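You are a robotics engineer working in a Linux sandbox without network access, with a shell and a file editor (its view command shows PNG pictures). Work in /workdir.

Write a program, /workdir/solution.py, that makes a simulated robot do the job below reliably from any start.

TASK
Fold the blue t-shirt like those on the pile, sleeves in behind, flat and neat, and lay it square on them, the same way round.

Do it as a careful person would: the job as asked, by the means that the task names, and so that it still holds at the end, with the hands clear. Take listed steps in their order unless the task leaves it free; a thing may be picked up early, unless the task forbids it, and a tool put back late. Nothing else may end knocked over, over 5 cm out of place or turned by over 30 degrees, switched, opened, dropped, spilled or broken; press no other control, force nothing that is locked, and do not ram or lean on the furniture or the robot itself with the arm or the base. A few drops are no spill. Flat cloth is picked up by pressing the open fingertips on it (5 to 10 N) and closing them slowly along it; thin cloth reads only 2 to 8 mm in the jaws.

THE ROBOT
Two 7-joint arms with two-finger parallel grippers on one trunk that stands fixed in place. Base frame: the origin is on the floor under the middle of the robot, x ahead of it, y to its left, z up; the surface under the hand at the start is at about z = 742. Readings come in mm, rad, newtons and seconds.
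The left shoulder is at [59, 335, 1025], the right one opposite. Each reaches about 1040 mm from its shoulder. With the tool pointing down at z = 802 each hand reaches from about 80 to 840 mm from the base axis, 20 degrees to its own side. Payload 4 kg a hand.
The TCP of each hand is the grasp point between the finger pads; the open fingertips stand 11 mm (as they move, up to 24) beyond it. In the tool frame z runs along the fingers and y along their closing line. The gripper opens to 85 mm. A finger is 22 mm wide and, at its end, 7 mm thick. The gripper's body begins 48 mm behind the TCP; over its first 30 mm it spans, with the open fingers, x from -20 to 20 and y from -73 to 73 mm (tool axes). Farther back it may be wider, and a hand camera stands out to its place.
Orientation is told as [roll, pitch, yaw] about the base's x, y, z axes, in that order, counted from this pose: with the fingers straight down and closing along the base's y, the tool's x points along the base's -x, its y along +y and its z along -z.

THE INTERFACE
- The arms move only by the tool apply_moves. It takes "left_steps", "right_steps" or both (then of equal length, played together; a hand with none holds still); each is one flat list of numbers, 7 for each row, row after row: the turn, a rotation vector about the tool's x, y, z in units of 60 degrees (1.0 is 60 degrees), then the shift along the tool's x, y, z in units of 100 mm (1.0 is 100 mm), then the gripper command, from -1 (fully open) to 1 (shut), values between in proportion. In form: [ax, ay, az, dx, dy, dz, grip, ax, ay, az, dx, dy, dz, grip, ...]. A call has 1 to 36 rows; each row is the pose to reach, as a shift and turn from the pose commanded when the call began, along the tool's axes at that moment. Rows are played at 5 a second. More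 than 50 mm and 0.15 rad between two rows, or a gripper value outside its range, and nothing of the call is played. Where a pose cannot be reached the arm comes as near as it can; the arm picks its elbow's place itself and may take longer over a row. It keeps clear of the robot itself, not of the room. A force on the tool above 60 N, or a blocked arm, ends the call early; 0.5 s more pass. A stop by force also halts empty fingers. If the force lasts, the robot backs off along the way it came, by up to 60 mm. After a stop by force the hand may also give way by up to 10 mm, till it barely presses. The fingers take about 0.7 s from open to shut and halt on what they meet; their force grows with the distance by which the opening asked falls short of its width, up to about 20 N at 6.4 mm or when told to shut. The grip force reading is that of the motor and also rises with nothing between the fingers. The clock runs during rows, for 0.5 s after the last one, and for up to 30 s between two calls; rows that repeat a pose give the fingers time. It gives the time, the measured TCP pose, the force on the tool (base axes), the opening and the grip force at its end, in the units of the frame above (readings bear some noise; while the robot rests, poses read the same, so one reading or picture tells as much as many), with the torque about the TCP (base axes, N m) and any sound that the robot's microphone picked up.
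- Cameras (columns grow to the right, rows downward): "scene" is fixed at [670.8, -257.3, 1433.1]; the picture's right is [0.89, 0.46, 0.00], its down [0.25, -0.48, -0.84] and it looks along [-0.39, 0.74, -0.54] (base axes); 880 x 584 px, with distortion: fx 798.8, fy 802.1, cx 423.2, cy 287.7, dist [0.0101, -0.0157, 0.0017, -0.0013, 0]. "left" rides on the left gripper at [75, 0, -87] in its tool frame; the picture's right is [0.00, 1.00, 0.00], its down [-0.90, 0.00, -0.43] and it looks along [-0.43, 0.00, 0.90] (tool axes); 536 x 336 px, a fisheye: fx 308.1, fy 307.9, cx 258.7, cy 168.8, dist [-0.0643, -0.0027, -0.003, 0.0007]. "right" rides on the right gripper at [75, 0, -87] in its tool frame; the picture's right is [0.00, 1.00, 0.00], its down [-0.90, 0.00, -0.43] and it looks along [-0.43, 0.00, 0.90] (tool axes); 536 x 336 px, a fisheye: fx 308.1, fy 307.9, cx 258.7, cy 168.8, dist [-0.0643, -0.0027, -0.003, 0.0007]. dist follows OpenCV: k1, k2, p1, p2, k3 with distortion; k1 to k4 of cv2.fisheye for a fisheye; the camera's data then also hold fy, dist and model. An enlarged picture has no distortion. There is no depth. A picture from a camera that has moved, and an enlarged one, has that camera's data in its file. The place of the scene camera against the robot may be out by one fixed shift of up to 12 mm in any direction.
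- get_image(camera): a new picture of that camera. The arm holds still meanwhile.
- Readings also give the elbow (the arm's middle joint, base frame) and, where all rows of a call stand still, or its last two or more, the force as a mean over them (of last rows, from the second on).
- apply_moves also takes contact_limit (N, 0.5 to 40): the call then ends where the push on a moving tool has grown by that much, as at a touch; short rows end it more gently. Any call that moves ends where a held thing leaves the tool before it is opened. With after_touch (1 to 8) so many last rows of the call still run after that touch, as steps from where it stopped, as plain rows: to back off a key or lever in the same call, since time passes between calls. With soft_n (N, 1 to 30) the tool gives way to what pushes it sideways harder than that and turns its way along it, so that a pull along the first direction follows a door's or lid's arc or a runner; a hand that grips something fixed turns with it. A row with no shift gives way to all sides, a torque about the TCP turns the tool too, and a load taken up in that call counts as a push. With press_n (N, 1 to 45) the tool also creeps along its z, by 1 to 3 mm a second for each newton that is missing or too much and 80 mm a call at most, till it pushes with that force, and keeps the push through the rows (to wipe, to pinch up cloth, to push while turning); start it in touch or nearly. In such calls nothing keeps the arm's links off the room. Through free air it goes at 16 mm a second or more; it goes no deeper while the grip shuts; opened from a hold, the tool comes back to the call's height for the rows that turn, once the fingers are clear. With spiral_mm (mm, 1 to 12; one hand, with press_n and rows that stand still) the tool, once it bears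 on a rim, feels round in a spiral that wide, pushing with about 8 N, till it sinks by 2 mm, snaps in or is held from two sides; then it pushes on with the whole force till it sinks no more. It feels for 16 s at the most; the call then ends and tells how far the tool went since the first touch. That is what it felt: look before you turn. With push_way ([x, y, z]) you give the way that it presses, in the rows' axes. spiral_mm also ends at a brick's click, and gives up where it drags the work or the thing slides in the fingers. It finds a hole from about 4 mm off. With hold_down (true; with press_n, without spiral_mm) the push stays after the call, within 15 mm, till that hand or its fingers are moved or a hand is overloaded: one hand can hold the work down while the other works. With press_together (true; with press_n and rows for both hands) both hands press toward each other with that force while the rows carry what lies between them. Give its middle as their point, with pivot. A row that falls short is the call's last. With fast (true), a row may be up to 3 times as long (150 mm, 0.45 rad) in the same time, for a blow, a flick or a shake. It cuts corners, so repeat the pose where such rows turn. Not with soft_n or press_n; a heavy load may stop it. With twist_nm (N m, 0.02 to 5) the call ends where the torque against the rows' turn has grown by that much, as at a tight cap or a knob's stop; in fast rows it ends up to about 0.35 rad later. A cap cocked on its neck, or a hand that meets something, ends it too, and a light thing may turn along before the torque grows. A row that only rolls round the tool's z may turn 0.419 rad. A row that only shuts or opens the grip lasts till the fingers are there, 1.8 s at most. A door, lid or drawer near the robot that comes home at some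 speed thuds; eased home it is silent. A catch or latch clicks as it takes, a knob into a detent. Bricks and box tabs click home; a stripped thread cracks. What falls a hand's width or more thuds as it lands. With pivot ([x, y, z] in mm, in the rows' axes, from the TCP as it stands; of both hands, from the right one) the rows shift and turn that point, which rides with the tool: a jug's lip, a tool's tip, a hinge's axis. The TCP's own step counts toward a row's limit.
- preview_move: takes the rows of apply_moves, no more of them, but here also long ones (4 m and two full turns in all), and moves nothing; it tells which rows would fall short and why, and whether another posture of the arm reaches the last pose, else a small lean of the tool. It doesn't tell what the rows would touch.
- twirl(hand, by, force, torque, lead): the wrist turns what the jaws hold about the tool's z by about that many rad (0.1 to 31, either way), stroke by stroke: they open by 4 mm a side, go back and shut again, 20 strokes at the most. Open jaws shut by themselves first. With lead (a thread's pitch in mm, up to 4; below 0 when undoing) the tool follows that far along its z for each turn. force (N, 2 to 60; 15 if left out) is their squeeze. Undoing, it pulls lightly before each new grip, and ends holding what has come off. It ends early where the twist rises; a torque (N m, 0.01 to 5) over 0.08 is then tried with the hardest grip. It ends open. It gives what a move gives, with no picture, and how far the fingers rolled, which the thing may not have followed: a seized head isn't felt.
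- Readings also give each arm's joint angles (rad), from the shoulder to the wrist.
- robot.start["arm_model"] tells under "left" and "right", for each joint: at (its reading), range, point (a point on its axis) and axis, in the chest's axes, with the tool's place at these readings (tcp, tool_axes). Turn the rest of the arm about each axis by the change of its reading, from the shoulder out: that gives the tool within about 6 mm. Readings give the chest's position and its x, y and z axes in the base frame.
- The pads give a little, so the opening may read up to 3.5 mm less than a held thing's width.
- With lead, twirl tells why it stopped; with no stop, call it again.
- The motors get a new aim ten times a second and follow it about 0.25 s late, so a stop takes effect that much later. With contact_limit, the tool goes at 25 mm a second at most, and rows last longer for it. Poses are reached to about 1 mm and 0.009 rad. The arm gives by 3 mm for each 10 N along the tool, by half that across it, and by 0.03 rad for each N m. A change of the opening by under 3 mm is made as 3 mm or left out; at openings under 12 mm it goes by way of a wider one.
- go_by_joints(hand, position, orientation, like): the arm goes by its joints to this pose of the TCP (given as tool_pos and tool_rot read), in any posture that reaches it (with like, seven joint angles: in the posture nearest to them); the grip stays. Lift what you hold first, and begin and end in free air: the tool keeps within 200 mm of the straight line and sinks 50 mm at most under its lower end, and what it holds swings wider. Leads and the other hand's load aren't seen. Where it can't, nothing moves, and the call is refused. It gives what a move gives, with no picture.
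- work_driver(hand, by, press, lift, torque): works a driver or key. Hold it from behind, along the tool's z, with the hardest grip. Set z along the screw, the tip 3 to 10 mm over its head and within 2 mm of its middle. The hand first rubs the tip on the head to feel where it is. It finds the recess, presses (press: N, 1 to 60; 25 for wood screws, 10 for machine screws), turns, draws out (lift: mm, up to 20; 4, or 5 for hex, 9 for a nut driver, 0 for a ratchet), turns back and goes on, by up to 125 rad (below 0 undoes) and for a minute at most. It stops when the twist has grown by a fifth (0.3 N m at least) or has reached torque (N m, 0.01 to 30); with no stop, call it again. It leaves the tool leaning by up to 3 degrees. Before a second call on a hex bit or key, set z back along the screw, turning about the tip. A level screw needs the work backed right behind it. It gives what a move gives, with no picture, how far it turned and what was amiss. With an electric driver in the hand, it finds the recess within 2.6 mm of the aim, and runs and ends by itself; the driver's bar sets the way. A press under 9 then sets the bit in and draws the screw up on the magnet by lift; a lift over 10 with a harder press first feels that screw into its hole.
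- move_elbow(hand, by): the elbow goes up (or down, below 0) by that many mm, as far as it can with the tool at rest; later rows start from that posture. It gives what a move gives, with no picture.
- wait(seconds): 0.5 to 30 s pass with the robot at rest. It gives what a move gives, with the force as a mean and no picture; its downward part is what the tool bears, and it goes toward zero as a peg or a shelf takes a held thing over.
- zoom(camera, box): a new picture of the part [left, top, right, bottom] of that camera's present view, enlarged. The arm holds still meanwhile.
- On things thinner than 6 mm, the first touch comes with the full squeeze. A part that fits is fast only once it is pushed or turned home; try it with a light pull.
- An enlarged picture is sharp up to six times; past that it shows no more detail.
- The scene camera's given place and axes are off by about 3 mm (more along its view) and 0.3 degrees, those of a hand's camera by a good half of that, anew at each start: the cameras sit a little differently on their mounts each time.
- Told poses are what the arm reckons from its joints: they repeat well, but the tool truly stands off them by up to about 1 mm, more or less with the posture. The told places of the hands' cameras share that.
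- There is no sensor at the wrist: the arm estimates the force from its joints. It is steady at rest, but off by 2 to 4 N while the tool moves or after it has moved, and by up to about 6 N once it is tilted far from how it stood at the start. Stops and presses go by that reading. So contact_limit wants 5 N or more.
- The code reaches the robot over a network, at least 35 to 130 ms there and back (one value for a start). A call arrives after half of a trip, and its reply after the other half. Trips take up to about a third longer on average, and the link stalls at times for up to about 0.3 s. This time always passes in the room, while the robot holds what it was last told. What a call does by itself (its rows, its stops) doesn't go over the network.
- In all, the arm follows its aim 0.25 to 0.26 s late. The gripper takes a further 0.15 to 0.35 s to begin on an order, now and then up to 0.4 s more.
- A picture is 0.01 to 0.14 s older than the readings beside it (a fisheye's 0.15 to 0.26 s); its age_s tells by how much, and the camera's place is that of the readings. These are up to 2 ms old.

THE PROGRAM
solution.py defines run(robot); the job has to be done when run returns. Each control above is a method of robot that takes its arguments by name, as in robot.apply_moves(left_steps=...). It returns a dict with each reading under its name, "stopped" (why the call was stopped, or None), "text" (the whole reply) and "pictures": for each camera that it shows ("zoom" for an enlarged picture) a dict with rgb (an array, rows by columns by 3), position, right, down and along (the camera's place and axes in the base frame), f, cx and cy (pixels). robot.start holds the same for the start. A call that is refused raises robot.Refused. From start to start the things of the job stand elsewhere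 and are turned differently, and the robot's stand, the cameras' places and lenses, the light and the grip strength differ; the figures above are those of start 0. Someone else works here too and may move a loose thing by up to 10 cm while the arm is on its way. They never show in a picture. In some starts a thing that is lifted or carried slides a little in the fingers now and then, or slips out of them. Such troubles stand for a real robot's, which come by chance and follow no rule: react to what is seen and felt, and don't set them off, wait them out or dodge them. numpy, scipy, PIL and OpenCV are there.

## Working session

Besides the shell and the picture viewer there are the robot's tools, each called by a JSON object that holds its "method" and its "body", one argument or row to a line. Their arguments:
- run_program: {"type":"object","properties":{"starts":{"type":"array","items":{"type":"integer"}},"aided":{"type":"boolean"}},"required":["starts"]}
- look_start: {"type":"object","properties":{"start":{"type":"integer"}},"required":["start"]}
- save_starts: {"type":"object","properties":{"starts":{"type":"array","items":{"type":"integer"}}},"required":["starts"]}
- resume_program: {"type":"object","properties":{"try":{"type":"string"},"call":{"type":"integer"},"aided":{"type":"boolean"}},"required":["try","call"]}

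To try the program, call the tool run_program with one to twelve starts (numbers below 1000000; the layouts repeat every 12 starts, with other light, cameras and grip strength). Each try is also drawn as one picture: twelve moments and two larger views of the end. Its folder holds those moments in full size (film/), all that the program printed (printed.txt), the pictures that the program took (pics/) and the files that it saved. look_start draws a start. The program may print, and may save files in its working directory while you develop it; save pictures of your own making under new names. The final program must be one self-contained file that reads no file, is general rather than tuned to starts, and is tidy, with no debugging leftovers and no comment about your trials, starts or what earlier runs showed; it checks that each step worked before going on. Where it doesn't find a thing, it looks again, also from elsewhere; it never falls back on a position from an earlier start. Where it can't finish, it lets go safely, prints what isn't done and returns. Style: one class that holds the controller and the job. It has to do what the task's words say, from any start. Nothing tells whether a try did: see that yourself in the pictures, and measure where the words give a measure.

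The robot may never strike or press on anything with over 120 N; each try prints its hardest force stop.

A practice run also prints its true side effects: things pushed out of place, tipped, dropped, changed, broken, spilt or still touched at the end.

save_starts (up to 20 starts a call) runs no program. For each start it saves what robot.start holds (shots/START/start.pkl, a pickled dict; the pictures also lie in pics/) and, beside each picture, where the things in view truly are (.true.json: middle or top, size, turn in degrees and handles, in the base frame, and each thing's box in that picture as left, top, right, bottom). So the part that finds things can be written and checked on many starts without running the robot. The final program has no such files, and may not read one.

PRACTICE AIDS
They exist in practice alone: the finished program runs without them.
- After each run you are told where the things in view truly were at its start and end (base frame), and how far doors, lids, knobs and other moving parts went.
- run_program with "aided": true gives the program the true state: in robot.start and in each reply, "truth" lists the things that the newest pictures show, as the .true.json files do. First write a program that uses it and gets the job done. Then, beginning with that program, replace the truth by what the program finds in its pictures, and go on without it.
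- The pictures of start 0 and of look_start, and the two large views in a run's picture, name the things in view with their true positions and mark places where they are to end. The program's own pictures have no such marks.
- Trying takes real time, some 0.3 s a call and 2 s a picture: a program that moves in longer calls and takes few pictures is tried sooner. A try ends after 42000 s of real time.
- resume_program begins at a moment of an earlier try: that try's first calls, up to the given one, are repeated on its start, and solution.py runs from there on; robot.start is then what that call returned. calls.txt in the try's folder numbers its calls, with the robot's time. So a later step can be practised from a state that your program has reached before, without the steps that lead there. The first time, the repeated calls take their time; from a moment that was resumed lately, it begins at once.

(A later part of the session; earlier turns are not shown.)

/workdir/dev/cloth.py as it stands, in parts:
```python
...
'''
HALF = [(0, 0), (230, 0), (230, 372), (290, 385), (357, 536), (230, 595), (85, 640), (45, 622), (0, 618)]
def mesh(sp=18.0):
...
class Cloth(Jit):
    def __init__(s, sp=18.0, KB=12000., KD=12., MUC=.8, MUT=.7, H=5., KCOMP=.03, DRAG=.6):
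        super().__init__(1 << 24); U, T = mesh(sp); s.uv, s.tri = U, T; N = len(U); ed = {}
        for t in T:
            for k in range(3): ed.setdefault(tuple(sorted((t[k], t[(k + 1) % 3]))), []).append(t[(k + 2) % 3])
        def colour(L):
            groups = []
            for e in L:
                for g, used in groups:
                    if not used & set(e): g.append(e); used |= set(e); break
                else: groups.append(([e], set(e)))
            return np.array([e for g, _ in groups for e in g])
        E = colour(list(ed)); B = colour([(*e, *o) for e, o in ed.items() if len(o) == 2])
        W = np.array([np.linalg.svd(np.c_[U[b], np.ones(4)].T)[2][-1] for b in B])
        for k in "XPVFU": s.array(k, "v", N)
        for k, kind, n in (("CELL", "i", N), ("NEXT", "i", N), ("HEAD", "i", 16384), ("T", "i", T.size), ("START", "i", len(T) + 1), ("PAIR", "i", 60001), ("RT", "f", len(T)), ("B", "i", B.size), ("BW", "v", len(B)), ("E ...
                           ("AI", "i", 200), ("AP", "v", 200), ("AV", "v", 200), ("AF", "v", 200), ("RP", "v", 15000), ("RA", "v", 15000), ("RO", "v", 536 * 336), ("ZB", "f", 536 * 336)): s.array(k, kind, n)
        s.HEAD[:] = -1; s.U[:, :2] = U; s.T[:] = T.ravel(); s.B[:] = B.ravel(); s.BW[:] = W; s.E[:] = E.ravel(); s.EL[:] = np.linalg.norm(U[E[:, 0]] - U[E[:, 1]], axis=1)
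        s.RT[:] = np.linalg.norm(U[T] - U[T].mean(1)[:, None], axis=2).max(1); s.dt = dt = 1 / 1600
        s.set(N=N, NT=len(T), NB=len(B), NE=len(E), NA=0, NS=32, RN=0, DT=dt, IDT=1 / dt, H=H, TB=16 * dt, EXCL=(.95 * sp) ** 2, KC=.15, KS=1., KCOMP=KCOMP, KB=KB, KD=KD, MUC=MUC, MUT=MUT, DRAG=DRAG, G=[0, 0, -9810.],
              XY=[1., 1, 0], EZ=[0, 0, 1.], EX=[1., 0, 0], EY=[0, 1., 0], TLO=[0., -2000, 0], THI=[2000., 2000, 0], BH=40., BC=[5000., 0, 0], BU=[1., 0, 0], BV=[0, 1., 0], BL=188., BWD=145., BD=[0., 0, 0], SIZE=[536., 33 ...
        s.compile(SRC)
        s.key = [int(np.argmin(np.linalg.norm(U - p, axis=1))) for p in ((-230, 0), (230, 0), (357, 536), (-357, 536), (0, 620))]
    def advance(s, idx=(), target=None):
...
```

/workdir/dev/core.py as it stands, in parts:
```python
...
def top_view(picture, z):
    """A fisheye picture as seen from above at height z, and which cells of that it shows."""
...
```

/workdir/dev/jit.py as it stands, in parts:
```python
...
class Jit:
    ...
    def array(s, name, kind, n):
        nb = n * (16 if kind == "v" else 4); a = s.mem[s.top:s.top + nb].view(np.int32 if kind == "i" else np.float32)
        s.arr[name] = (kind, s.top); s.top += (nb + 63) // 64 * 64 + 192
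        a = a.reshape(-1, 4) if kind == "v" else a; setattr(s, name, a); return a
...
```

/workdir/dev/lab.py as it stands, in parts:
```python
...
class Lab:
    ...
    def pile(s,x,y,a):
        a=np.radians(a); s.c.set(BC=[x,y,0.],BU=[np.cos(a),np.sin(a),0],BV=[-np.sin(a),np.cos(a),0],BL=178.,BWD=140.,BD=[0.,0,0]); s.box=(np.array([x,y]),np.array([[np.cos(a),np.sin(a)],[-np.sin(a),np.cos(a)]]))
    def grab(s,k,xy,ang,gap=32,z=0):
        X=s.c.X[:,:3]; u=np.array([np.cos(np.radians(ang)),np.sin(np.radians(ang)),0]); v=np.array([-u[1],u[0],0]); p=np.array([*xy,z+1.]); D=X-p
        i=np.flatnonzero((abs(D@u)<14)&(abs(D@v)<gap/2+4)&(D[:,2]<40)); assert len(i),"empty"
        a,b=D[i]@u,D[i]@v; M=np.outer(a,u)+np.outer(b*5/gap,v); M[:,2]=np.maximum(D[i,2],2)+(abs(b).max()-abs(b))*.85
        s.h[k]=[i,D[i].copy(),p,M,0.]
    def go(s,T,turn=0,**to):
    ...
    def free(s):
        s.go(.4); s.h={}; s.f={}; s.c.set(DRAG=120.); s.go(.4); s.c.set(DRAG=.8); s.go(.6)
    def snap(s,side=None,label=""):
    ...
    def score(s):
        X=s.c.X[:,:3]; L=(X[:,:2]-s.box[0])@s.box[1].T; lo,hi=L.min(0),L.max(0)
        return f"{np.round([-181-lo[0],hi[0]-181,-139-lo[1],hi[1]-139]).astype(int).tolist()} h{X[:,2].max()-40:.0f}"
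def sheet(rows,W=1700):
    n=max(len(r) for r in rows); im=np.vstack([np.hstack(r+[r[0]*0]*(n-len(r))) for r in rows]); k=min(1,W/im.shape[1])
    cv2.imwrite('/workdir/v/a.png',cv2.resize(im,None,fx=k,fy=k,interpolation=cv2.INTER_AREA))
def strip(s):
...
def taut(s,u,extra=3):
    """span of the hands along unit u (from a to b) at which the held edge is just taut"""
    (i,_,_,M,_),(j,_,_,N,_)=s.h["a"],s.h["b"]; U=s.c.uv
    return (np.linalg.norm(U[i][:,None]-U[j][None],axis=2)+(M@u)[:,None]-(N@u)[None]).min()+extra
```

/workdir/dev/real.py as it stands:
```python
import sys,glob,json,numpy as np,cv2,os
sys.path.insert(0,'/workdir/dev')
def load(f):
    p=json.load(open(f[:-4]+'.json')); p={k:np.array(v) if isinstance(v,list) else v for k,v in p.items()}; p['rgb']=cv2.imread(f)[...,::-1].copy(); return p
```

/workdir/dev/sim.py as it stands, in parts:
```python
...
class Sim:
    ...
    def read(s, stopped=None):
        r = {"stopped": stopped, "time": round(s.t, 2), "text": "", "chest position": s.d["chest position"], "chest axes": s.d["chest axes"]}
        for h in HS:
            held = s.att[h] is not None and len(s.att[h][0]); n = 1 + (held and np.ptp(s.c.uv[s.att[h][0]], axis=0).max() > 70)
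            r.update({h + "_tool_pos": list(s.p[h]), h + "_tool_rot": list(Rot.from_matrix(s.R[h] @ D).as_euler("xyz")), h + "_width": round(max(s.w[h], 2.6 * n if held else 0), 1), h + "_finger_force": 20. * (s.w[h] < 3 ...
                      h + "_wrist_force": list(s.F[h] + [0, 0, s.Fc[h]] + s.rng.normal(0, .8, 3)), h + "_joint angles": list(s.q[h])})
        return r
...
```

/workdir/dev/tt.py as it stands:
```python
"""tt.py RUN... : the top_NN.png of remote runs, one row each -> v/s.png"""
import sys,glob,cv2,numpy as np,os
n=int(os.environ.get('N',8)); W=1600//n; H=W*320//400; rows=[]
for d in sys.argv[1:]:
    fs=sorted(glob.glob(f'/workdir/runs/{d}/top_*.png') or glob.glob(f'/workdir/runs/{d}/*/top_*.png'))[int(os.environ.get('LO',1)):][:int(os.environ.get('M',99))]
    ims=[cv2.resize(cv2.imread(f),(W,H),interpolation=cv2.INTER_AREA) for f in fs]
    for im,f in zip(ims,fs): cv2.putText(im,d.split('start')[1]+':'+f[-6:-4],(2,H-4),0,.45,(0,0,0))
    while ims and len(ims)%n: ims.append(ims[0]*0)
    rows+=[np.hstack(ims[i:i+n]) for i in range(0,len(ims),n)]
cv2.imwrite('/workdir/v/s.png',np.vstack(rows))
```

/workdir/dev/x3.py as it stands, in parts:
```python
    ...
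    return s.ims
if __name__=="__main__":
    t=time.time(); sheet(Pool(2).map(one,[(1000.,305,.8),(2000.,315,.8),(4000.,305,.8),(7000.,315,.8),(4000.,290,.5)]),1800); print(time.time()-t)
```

```bash
cd /workdir; cat > /tmp/a.py <<'EOF'
import sys; sys.path.insert(0,'/workdir/dev')
from real import *
import core
from core import *
def fine(p,z,x0,x1,y0,y1,res=1.):
    G=np.stack(np.mgrid[x1:x0:-res,y1:y0:-res],-1); old=core.GRID; core.GRID=G; v,s=top_view(p,z); core.GRID=old
    im=v.astype(np.uint8)[...,::-1].copy()
    for x in range(-2000,2000,50):
        if x0<x<x1: cv2.line(im,(0,int((x1-x)/res)),(8,int((x1-x)/res)),(0,0,255)); cv2.putText(im,str(x),(9,int((x1-x)/res)+4),0,.35,(0,0,255))
        if y0<x<y1: cv2.line(im,(int((y1-x)/res),0),(int((y1-x)/res),8),(0,0,255)); cv2.putText(im,str(x),(int((y1-x)/res)-10,18),0,.35,(0,0,255))
    return im
if __name__=="__main__":
    R='/workdir/runs/010_start110/pics/'
    a=fine(load(R+'112_right.png'),745,200,920,-160,640); b=fine(load(R+'011_right.png'),778,200,680,-500,0,2/3)
    cv2.imwrite('/workdir/v/a.png',np.hstack([a,b]))
EOF
python3 /tmp/a.py; cp /tmp/a.py dev/fine.py
```

```text
(no output)
```

View /workdir/v/a.png

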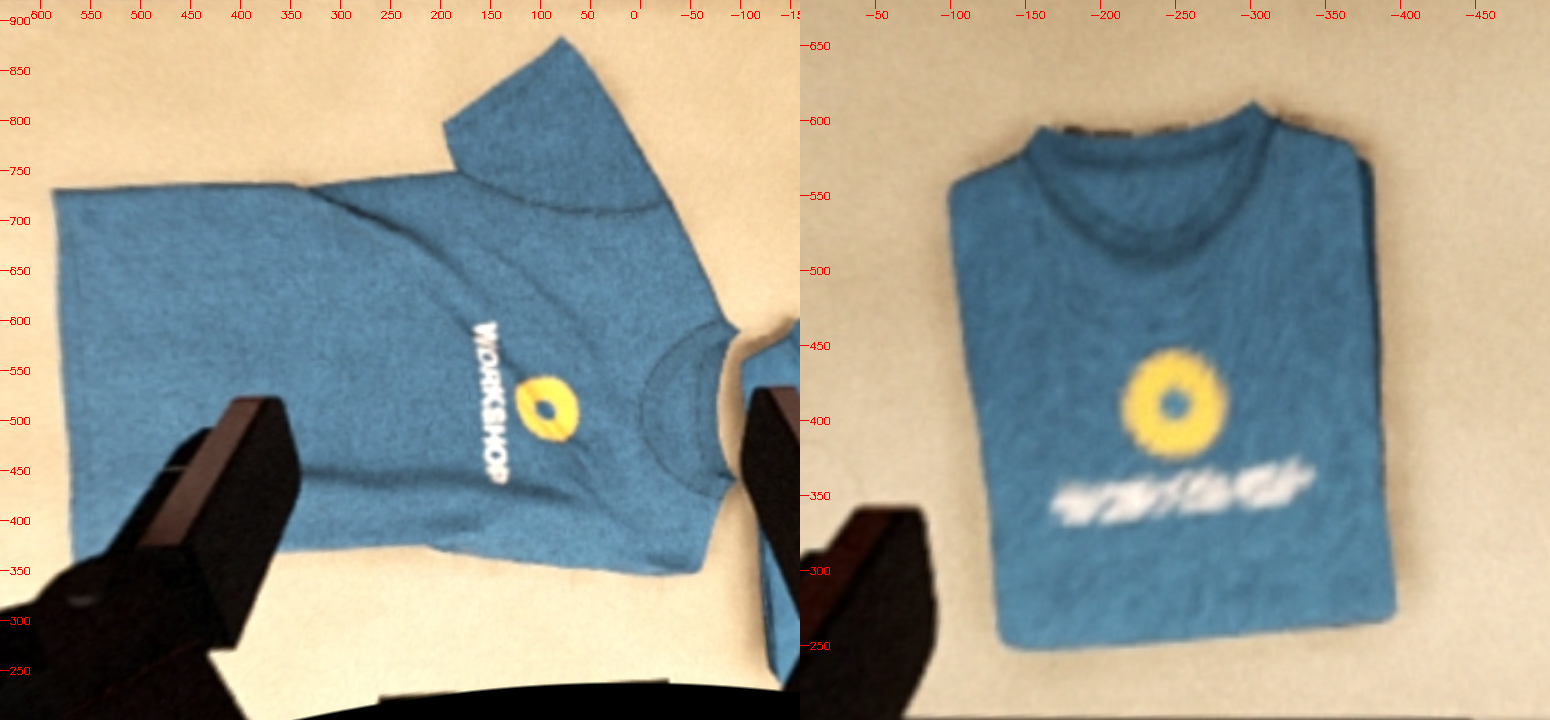

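```bash
cd /workdir/dev; python3 - <<'EOF'
s=open('cloth.py').read()
s=s.replace("HALF = [(0, 0), (230, 0), (230, 372), (290, 385), (357, 536), (230, 595), (85, 640), (45, 622), (0, 618)]","HALF = [(0, 0), (230, 0), (235, 400), (285, 392), (372, 507), (210, 605), (95, 655), (76, 675), (42, 660), (0, 657)]")
s=s.replace("((-230, 0), (230, 0), (357, 536), (-357, 536), (0, 620))","((-230, 0), (230, 0), (372, 507), (-372, 507), (0, 657))")
open('cloth.py','w').write(s)
EOF
rm -f ../sim/heap*.npy
cat > x3.py <<'EOF'
from lab import *
from multiprocessing import Pool
def one(arg):
    KB,F,MUC=arg
    s=Lab(KB=KB,MUC=MUC); c=s.c; s.ctr=np.array([450.,0]); c.X[:,0]=c.uv[:,1]; c.X[:,1]=c.uv[:,0]; c.X[:,2]=2; s.go(.2)
    s.grab("a",(F,223),90); s.grab("b",(F,-223),90); s.go(.5); w=taut(s,np.array([0,-1,0]),10)/2
    two=lambda T,x,z: s.go(T,a=(x,w,z),b=(x,-w,z))
    two(1.5,520,330); two(1,720,440); s.go(1); s.snap(0); s.snap(1); two(1.8,330,40); two(.4,300,12); s.free(); s.snap(label=f"{arg}")
    X=c.X; A=140; m=abs(X[:,1]-A)<14; hem=X[(c.uv[:,1]<1)&m,0].mean(); lo=X[m,0].min(); sh=X[m&(c.uv[:,1]>400),0].max(); print(arg,w,lo,hem,sh,X[:,0].max()-lo)
    x0,x1=lo+10,min(hem,sh)-9; s.grab("a",(x0,A),0); s.grab("b",(x1,A),0); s.go(.5); e=(taut(s,np.array([1,0,0]),6)-(x1-x0))/2; x0-=e; x1+=e
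    two=lambda T,y,z: s.go(T,a=(x0,y,z),b=(x1,y,z))
    two(3,-90,600); s.go(1); s.snap(1); s.pile(lo+178,0,0); s.ctr=np.array([lo+178.,0])
    two(.6,130,580); s.go(1); two(1.8,-137,40+262); s.go(.4); s.snap(0); two(1.8,115,40+20); s.free(); s.snap(None,s.score())
    return s.ims
if __name__=="__main__":
    t=time.time(); sheet(Pool(2).map(one,[(1500.,312,.8),(3000.,312,.8),(6000.,312,.8),(12000.,312,.8),(4000.,300,.5)]),1800); print(time.time()-t)
EOF
OMP_NUM_THREADS=1 python3 x3.py
```

```text
(3000.0, 312, 0.8) 227.99999722567472 286.9996 533.6719 596.68805 342.73898
(6000.0, 312, 0.8) 227.99999722567472 250.40306 526.4814 595.54724 378.79175
(1500.0, 312, 0.8) 227.99999722567472 288.9589 533.38324 586.75085 333.76596
(12000.0, 312, 0.8) 227.99999722567472 254.87387 529.19214 598.445 376.61337
(4000.0, 300, 0.5) 227.99999583851206 267.08862 524.3983 604.048 372.00513
17.906843900680542
```

View /workdir/v/a.png

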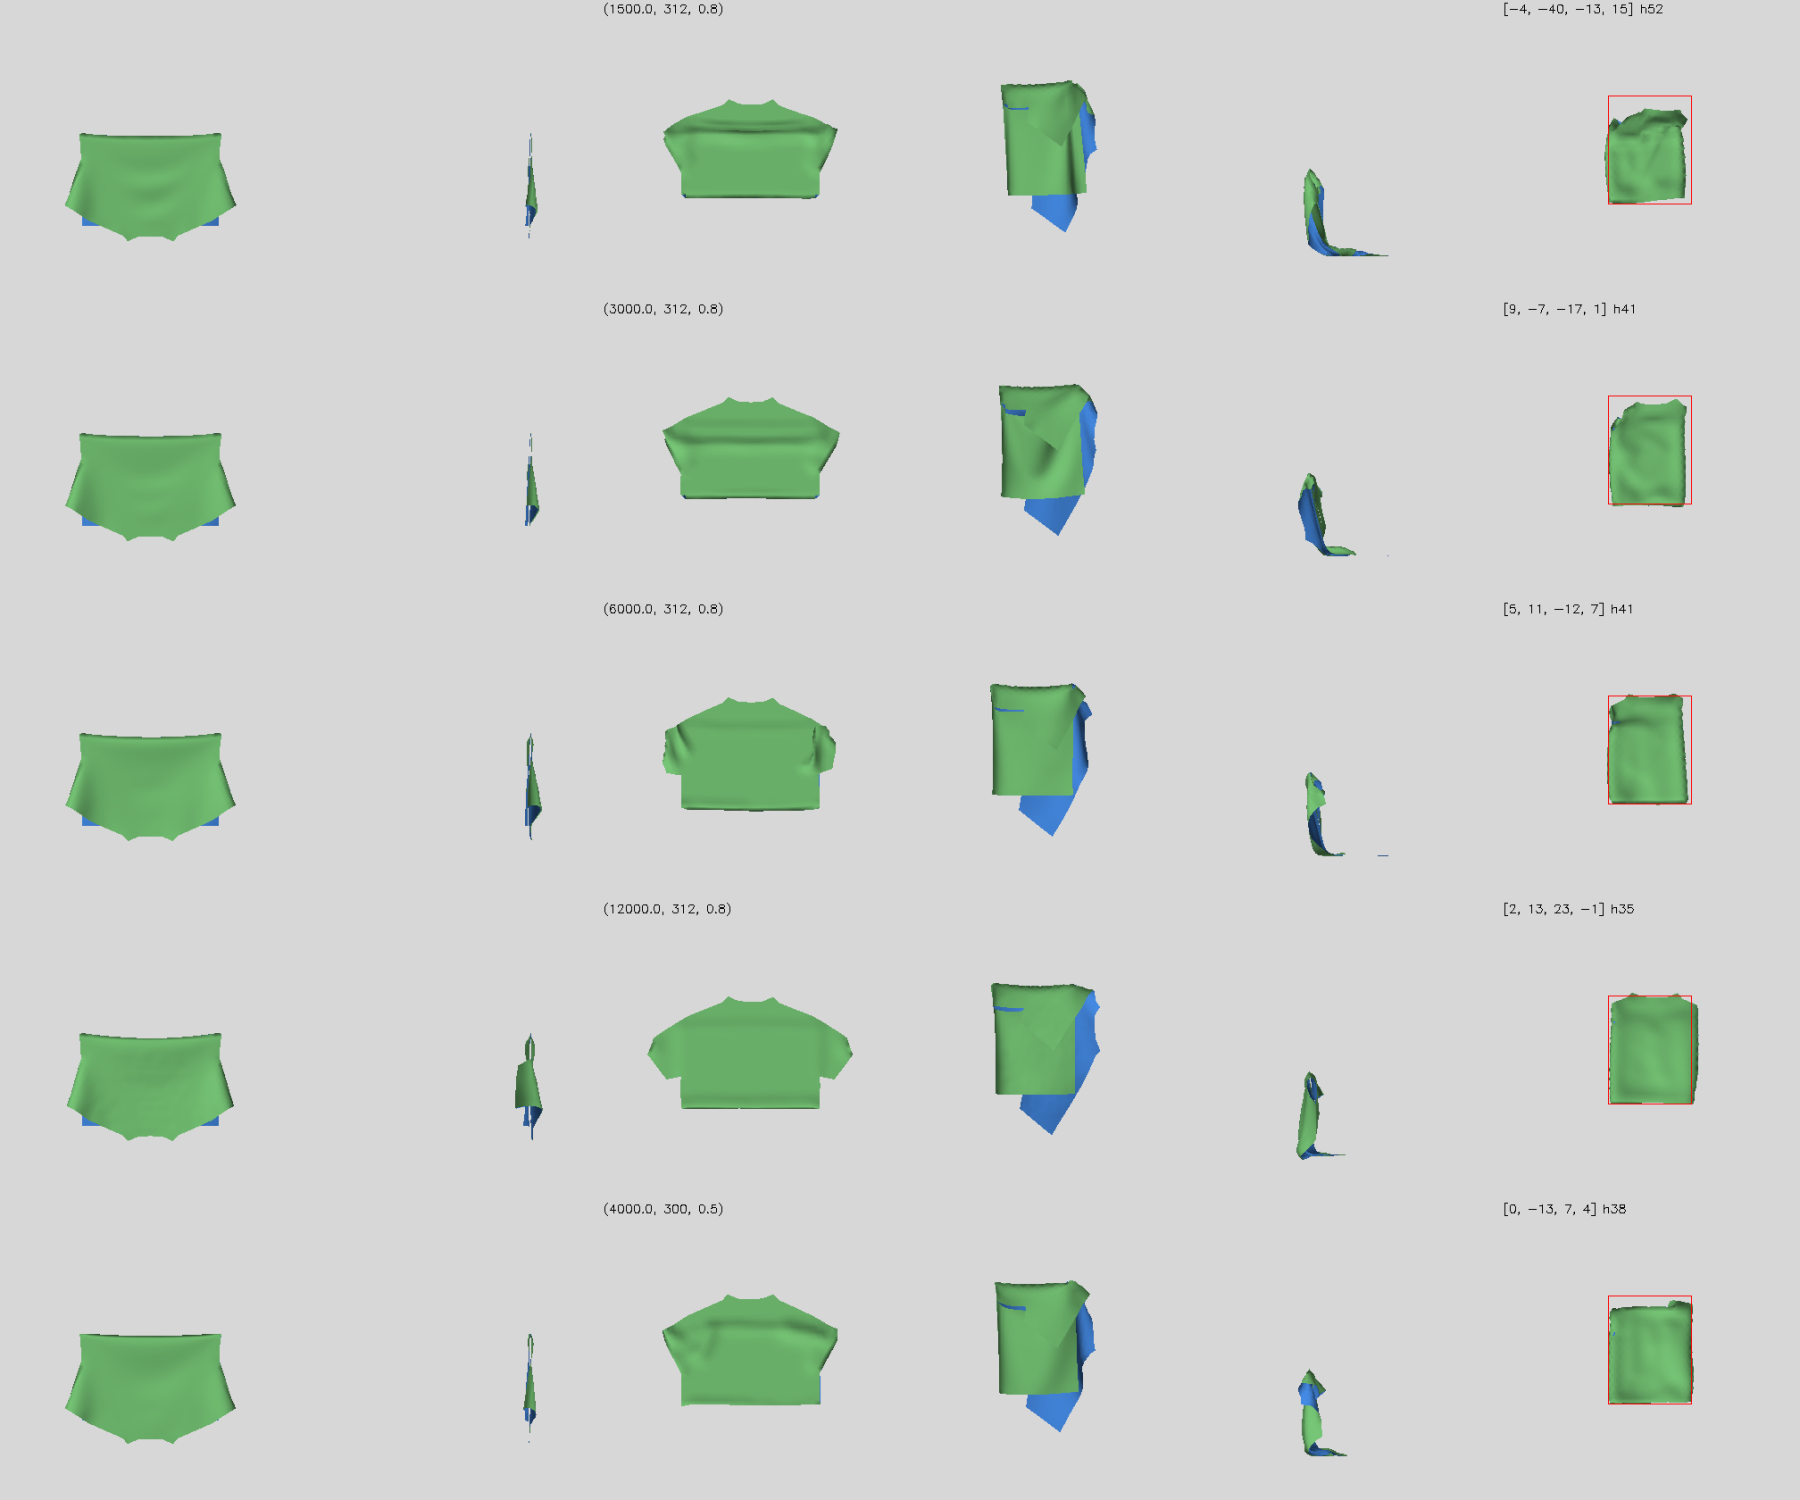

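```bash
cd /workdir
sed -n 20,45p runs/010_start110/calls.txt | cut -c1-260; grep -h "go n=" runs/006_start7/printed.txt | head -14 | cut -c1-220; N=6 python3 dev/tt.py 010_start115 010_start116 010_start117
```

```text
20 31.3 s get_image
21 35.5 s apply_moves
22 36.3 s apply_moves
23 38.6 s apply_moves
24 46.5 s apply_moves
25 47.6 s wait
26 47.6 s get_image
27 49.6 s apply_moves
28 52.6 s apply_moves
29 59.4 s apply_moves
30 67.2 s apply_moves
31 68.2 s wait
32 68.3 s get_image
33 71.3 s apply_moves
34 78.5 s apply_moves
35 81.5 s apply_moves
36 83.1 s apply_moves
37 84.7 s apply_moves
38 85.5 s apply_moves
39 86.3 s apply_moves
40 91.6 s apply_moves
41 95.9 s apply_moves
42 97.0 s wait
43 97.0 s get_image
44 99.9 s apply_moves
45 107.1 s apply_moves
```

View /workdir/v/s.png

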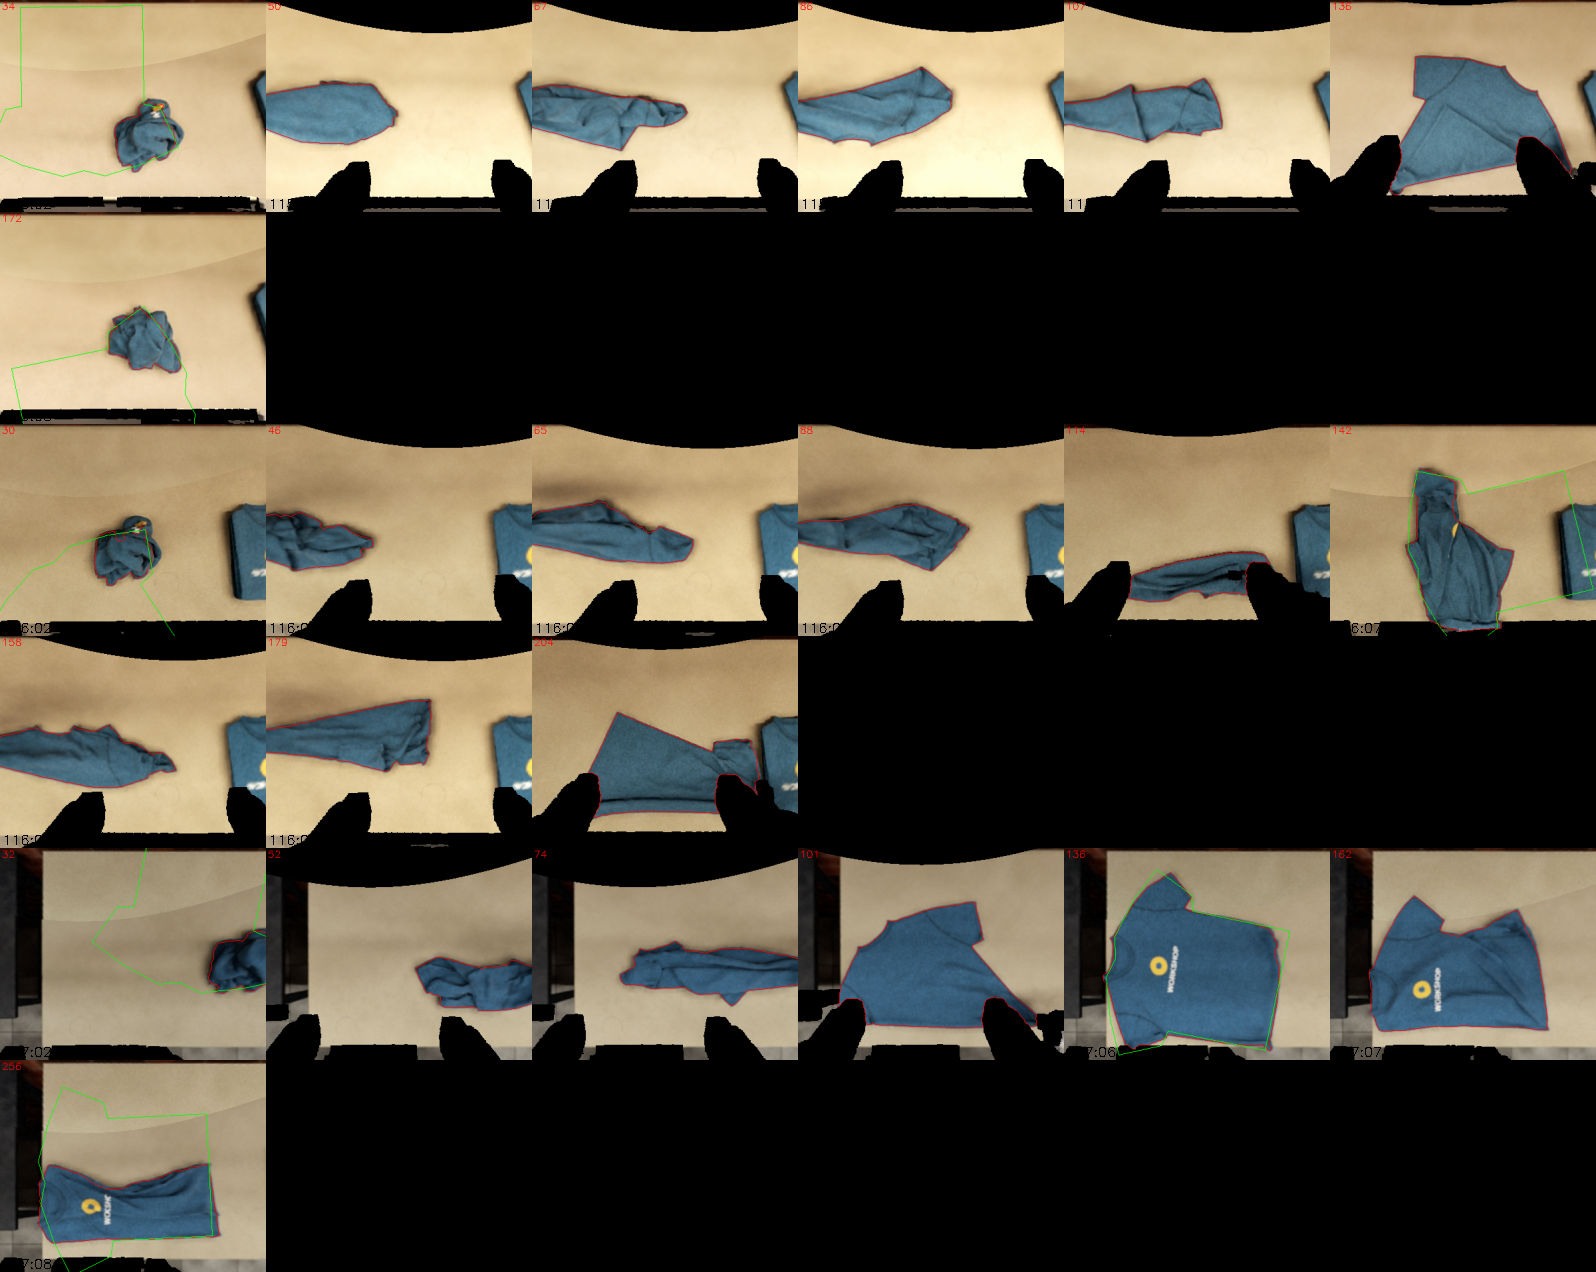

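```bash
cd /workdir; head -24 runs/006_start7/printed.txt | cut -c1-230; head -30 runs/006_start7/calls.txt | tr '\n' ';'; echo; for r in 111 114 115 116 117; do python3 - <<EOF
import re
L=open('runs/010_start$r/log.txt').read().split('\n'); out=[]
for a,b in zip(L,L[1:]):
    if 'mv' in a and 'mv' in b and re.search(r', (40|32|36)\] F',a) and re.search(r', 0\] F',b):
        t=lambda s: float(re.search(r't=([\d.]+)',s)[1]); out.append((round(t(b)-t(a),1),re.findall(r'F-?\d+,(-?\d+)',a),re.findall(r'w([\d.]+)',b)))
print(out)
EOF
done
```

```text
1 9.0 s go_by_joints;2 17.5 s go_by_joints;3 17.6 s get_image;4 17.7 s get_image;5 21.9 s apply_moves;6 23.8 s apply_moves;7 27.9 s apply_moves;8 28.0 s get_image;9 32.5 s apply_moves;10 32.6 s get_image;11 35.8 s apply_moves;12 37.2 s apply_moves;13 40.0 s apply_moves;14 40.9 s apply_moves;15 42.2 s apply_moves;16 42.3 s get_image;17 45.8 s apply_moves;18 50.0 s apply_moves;19 50.0 s get_image;20 50.1 s get_image;21 53.1 s apply_moves;22 55.1 s apply_moves;23 58.5 s apply_moves;24 59.4 s apply_moves;25 59.5 s get_image;26 62.9 s apply_moves;27 66.4 s apply_moves;28 66.5 s get_image;29 66.6 s get_image;30 70.2 s apply_moves;
[(2.5, ['13'], ['8.9']), (6.2, ['6', '0'], ['3.0']), (6.3, ['4'], ['3.7']), (6.3, ['6'], ['4.1']), (6.4, ['8'], ['4.1', '3.7']), (7.1, ['8', '8'], ['3.0', '4.8']), (6.4, ['5'], ['4.8', '4.8'])]
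[(3.2, ['9', '-2'], ['6.5']), (6.4, ['9', '-0'], ['4.4']), (6.2, ['6'], ['3.9']), (6.2, ['6'], ['2.9']), (3.5, ['5'], ['4.7']), (7.1, ['6'], ['3.9']), (6.5, ['5'], ['3.6', '4.4']), (6.2, ['5'], ['3.1', '3.6'])]
[(2.4, ['11', '1'], ['5.1']), (2.6, ['7', '1'], ['5.5']), (3.2, ['4', '2'], ['3.6']), (6.2, ['8', '2'], ['6.1']), (7.0, ['4'], ['4.4']), (7.5, ['6'], ['4.0'])]
[(2.2, ['9', '0'], ['5.9']), (3.5, ['6'], ['4.3']), (6.3, ['8', '-1'], ['4.0']), (3.0, ['6'], ['6.3']), (7.4, ['8'], ['2.0']), (3.2, ['5', '-0'], ['4.0']), (6.4, ['7', '1'], ['4.0']), (6.3, ['5'], ['3.3']), (6.6, ['5'], ['3.6'])]
[(6.3, ['6'], ['3.3']), (6.4, ['0', '8'], ['3.9']), (7.0, ['6'], ['3.9']), (6.3, ['6'], ['3.6']), (6.3, ['9', '10'], ['3.6', '2.1']), (6.7, ['7', '7'], ['2.4', '2.1'])]
```

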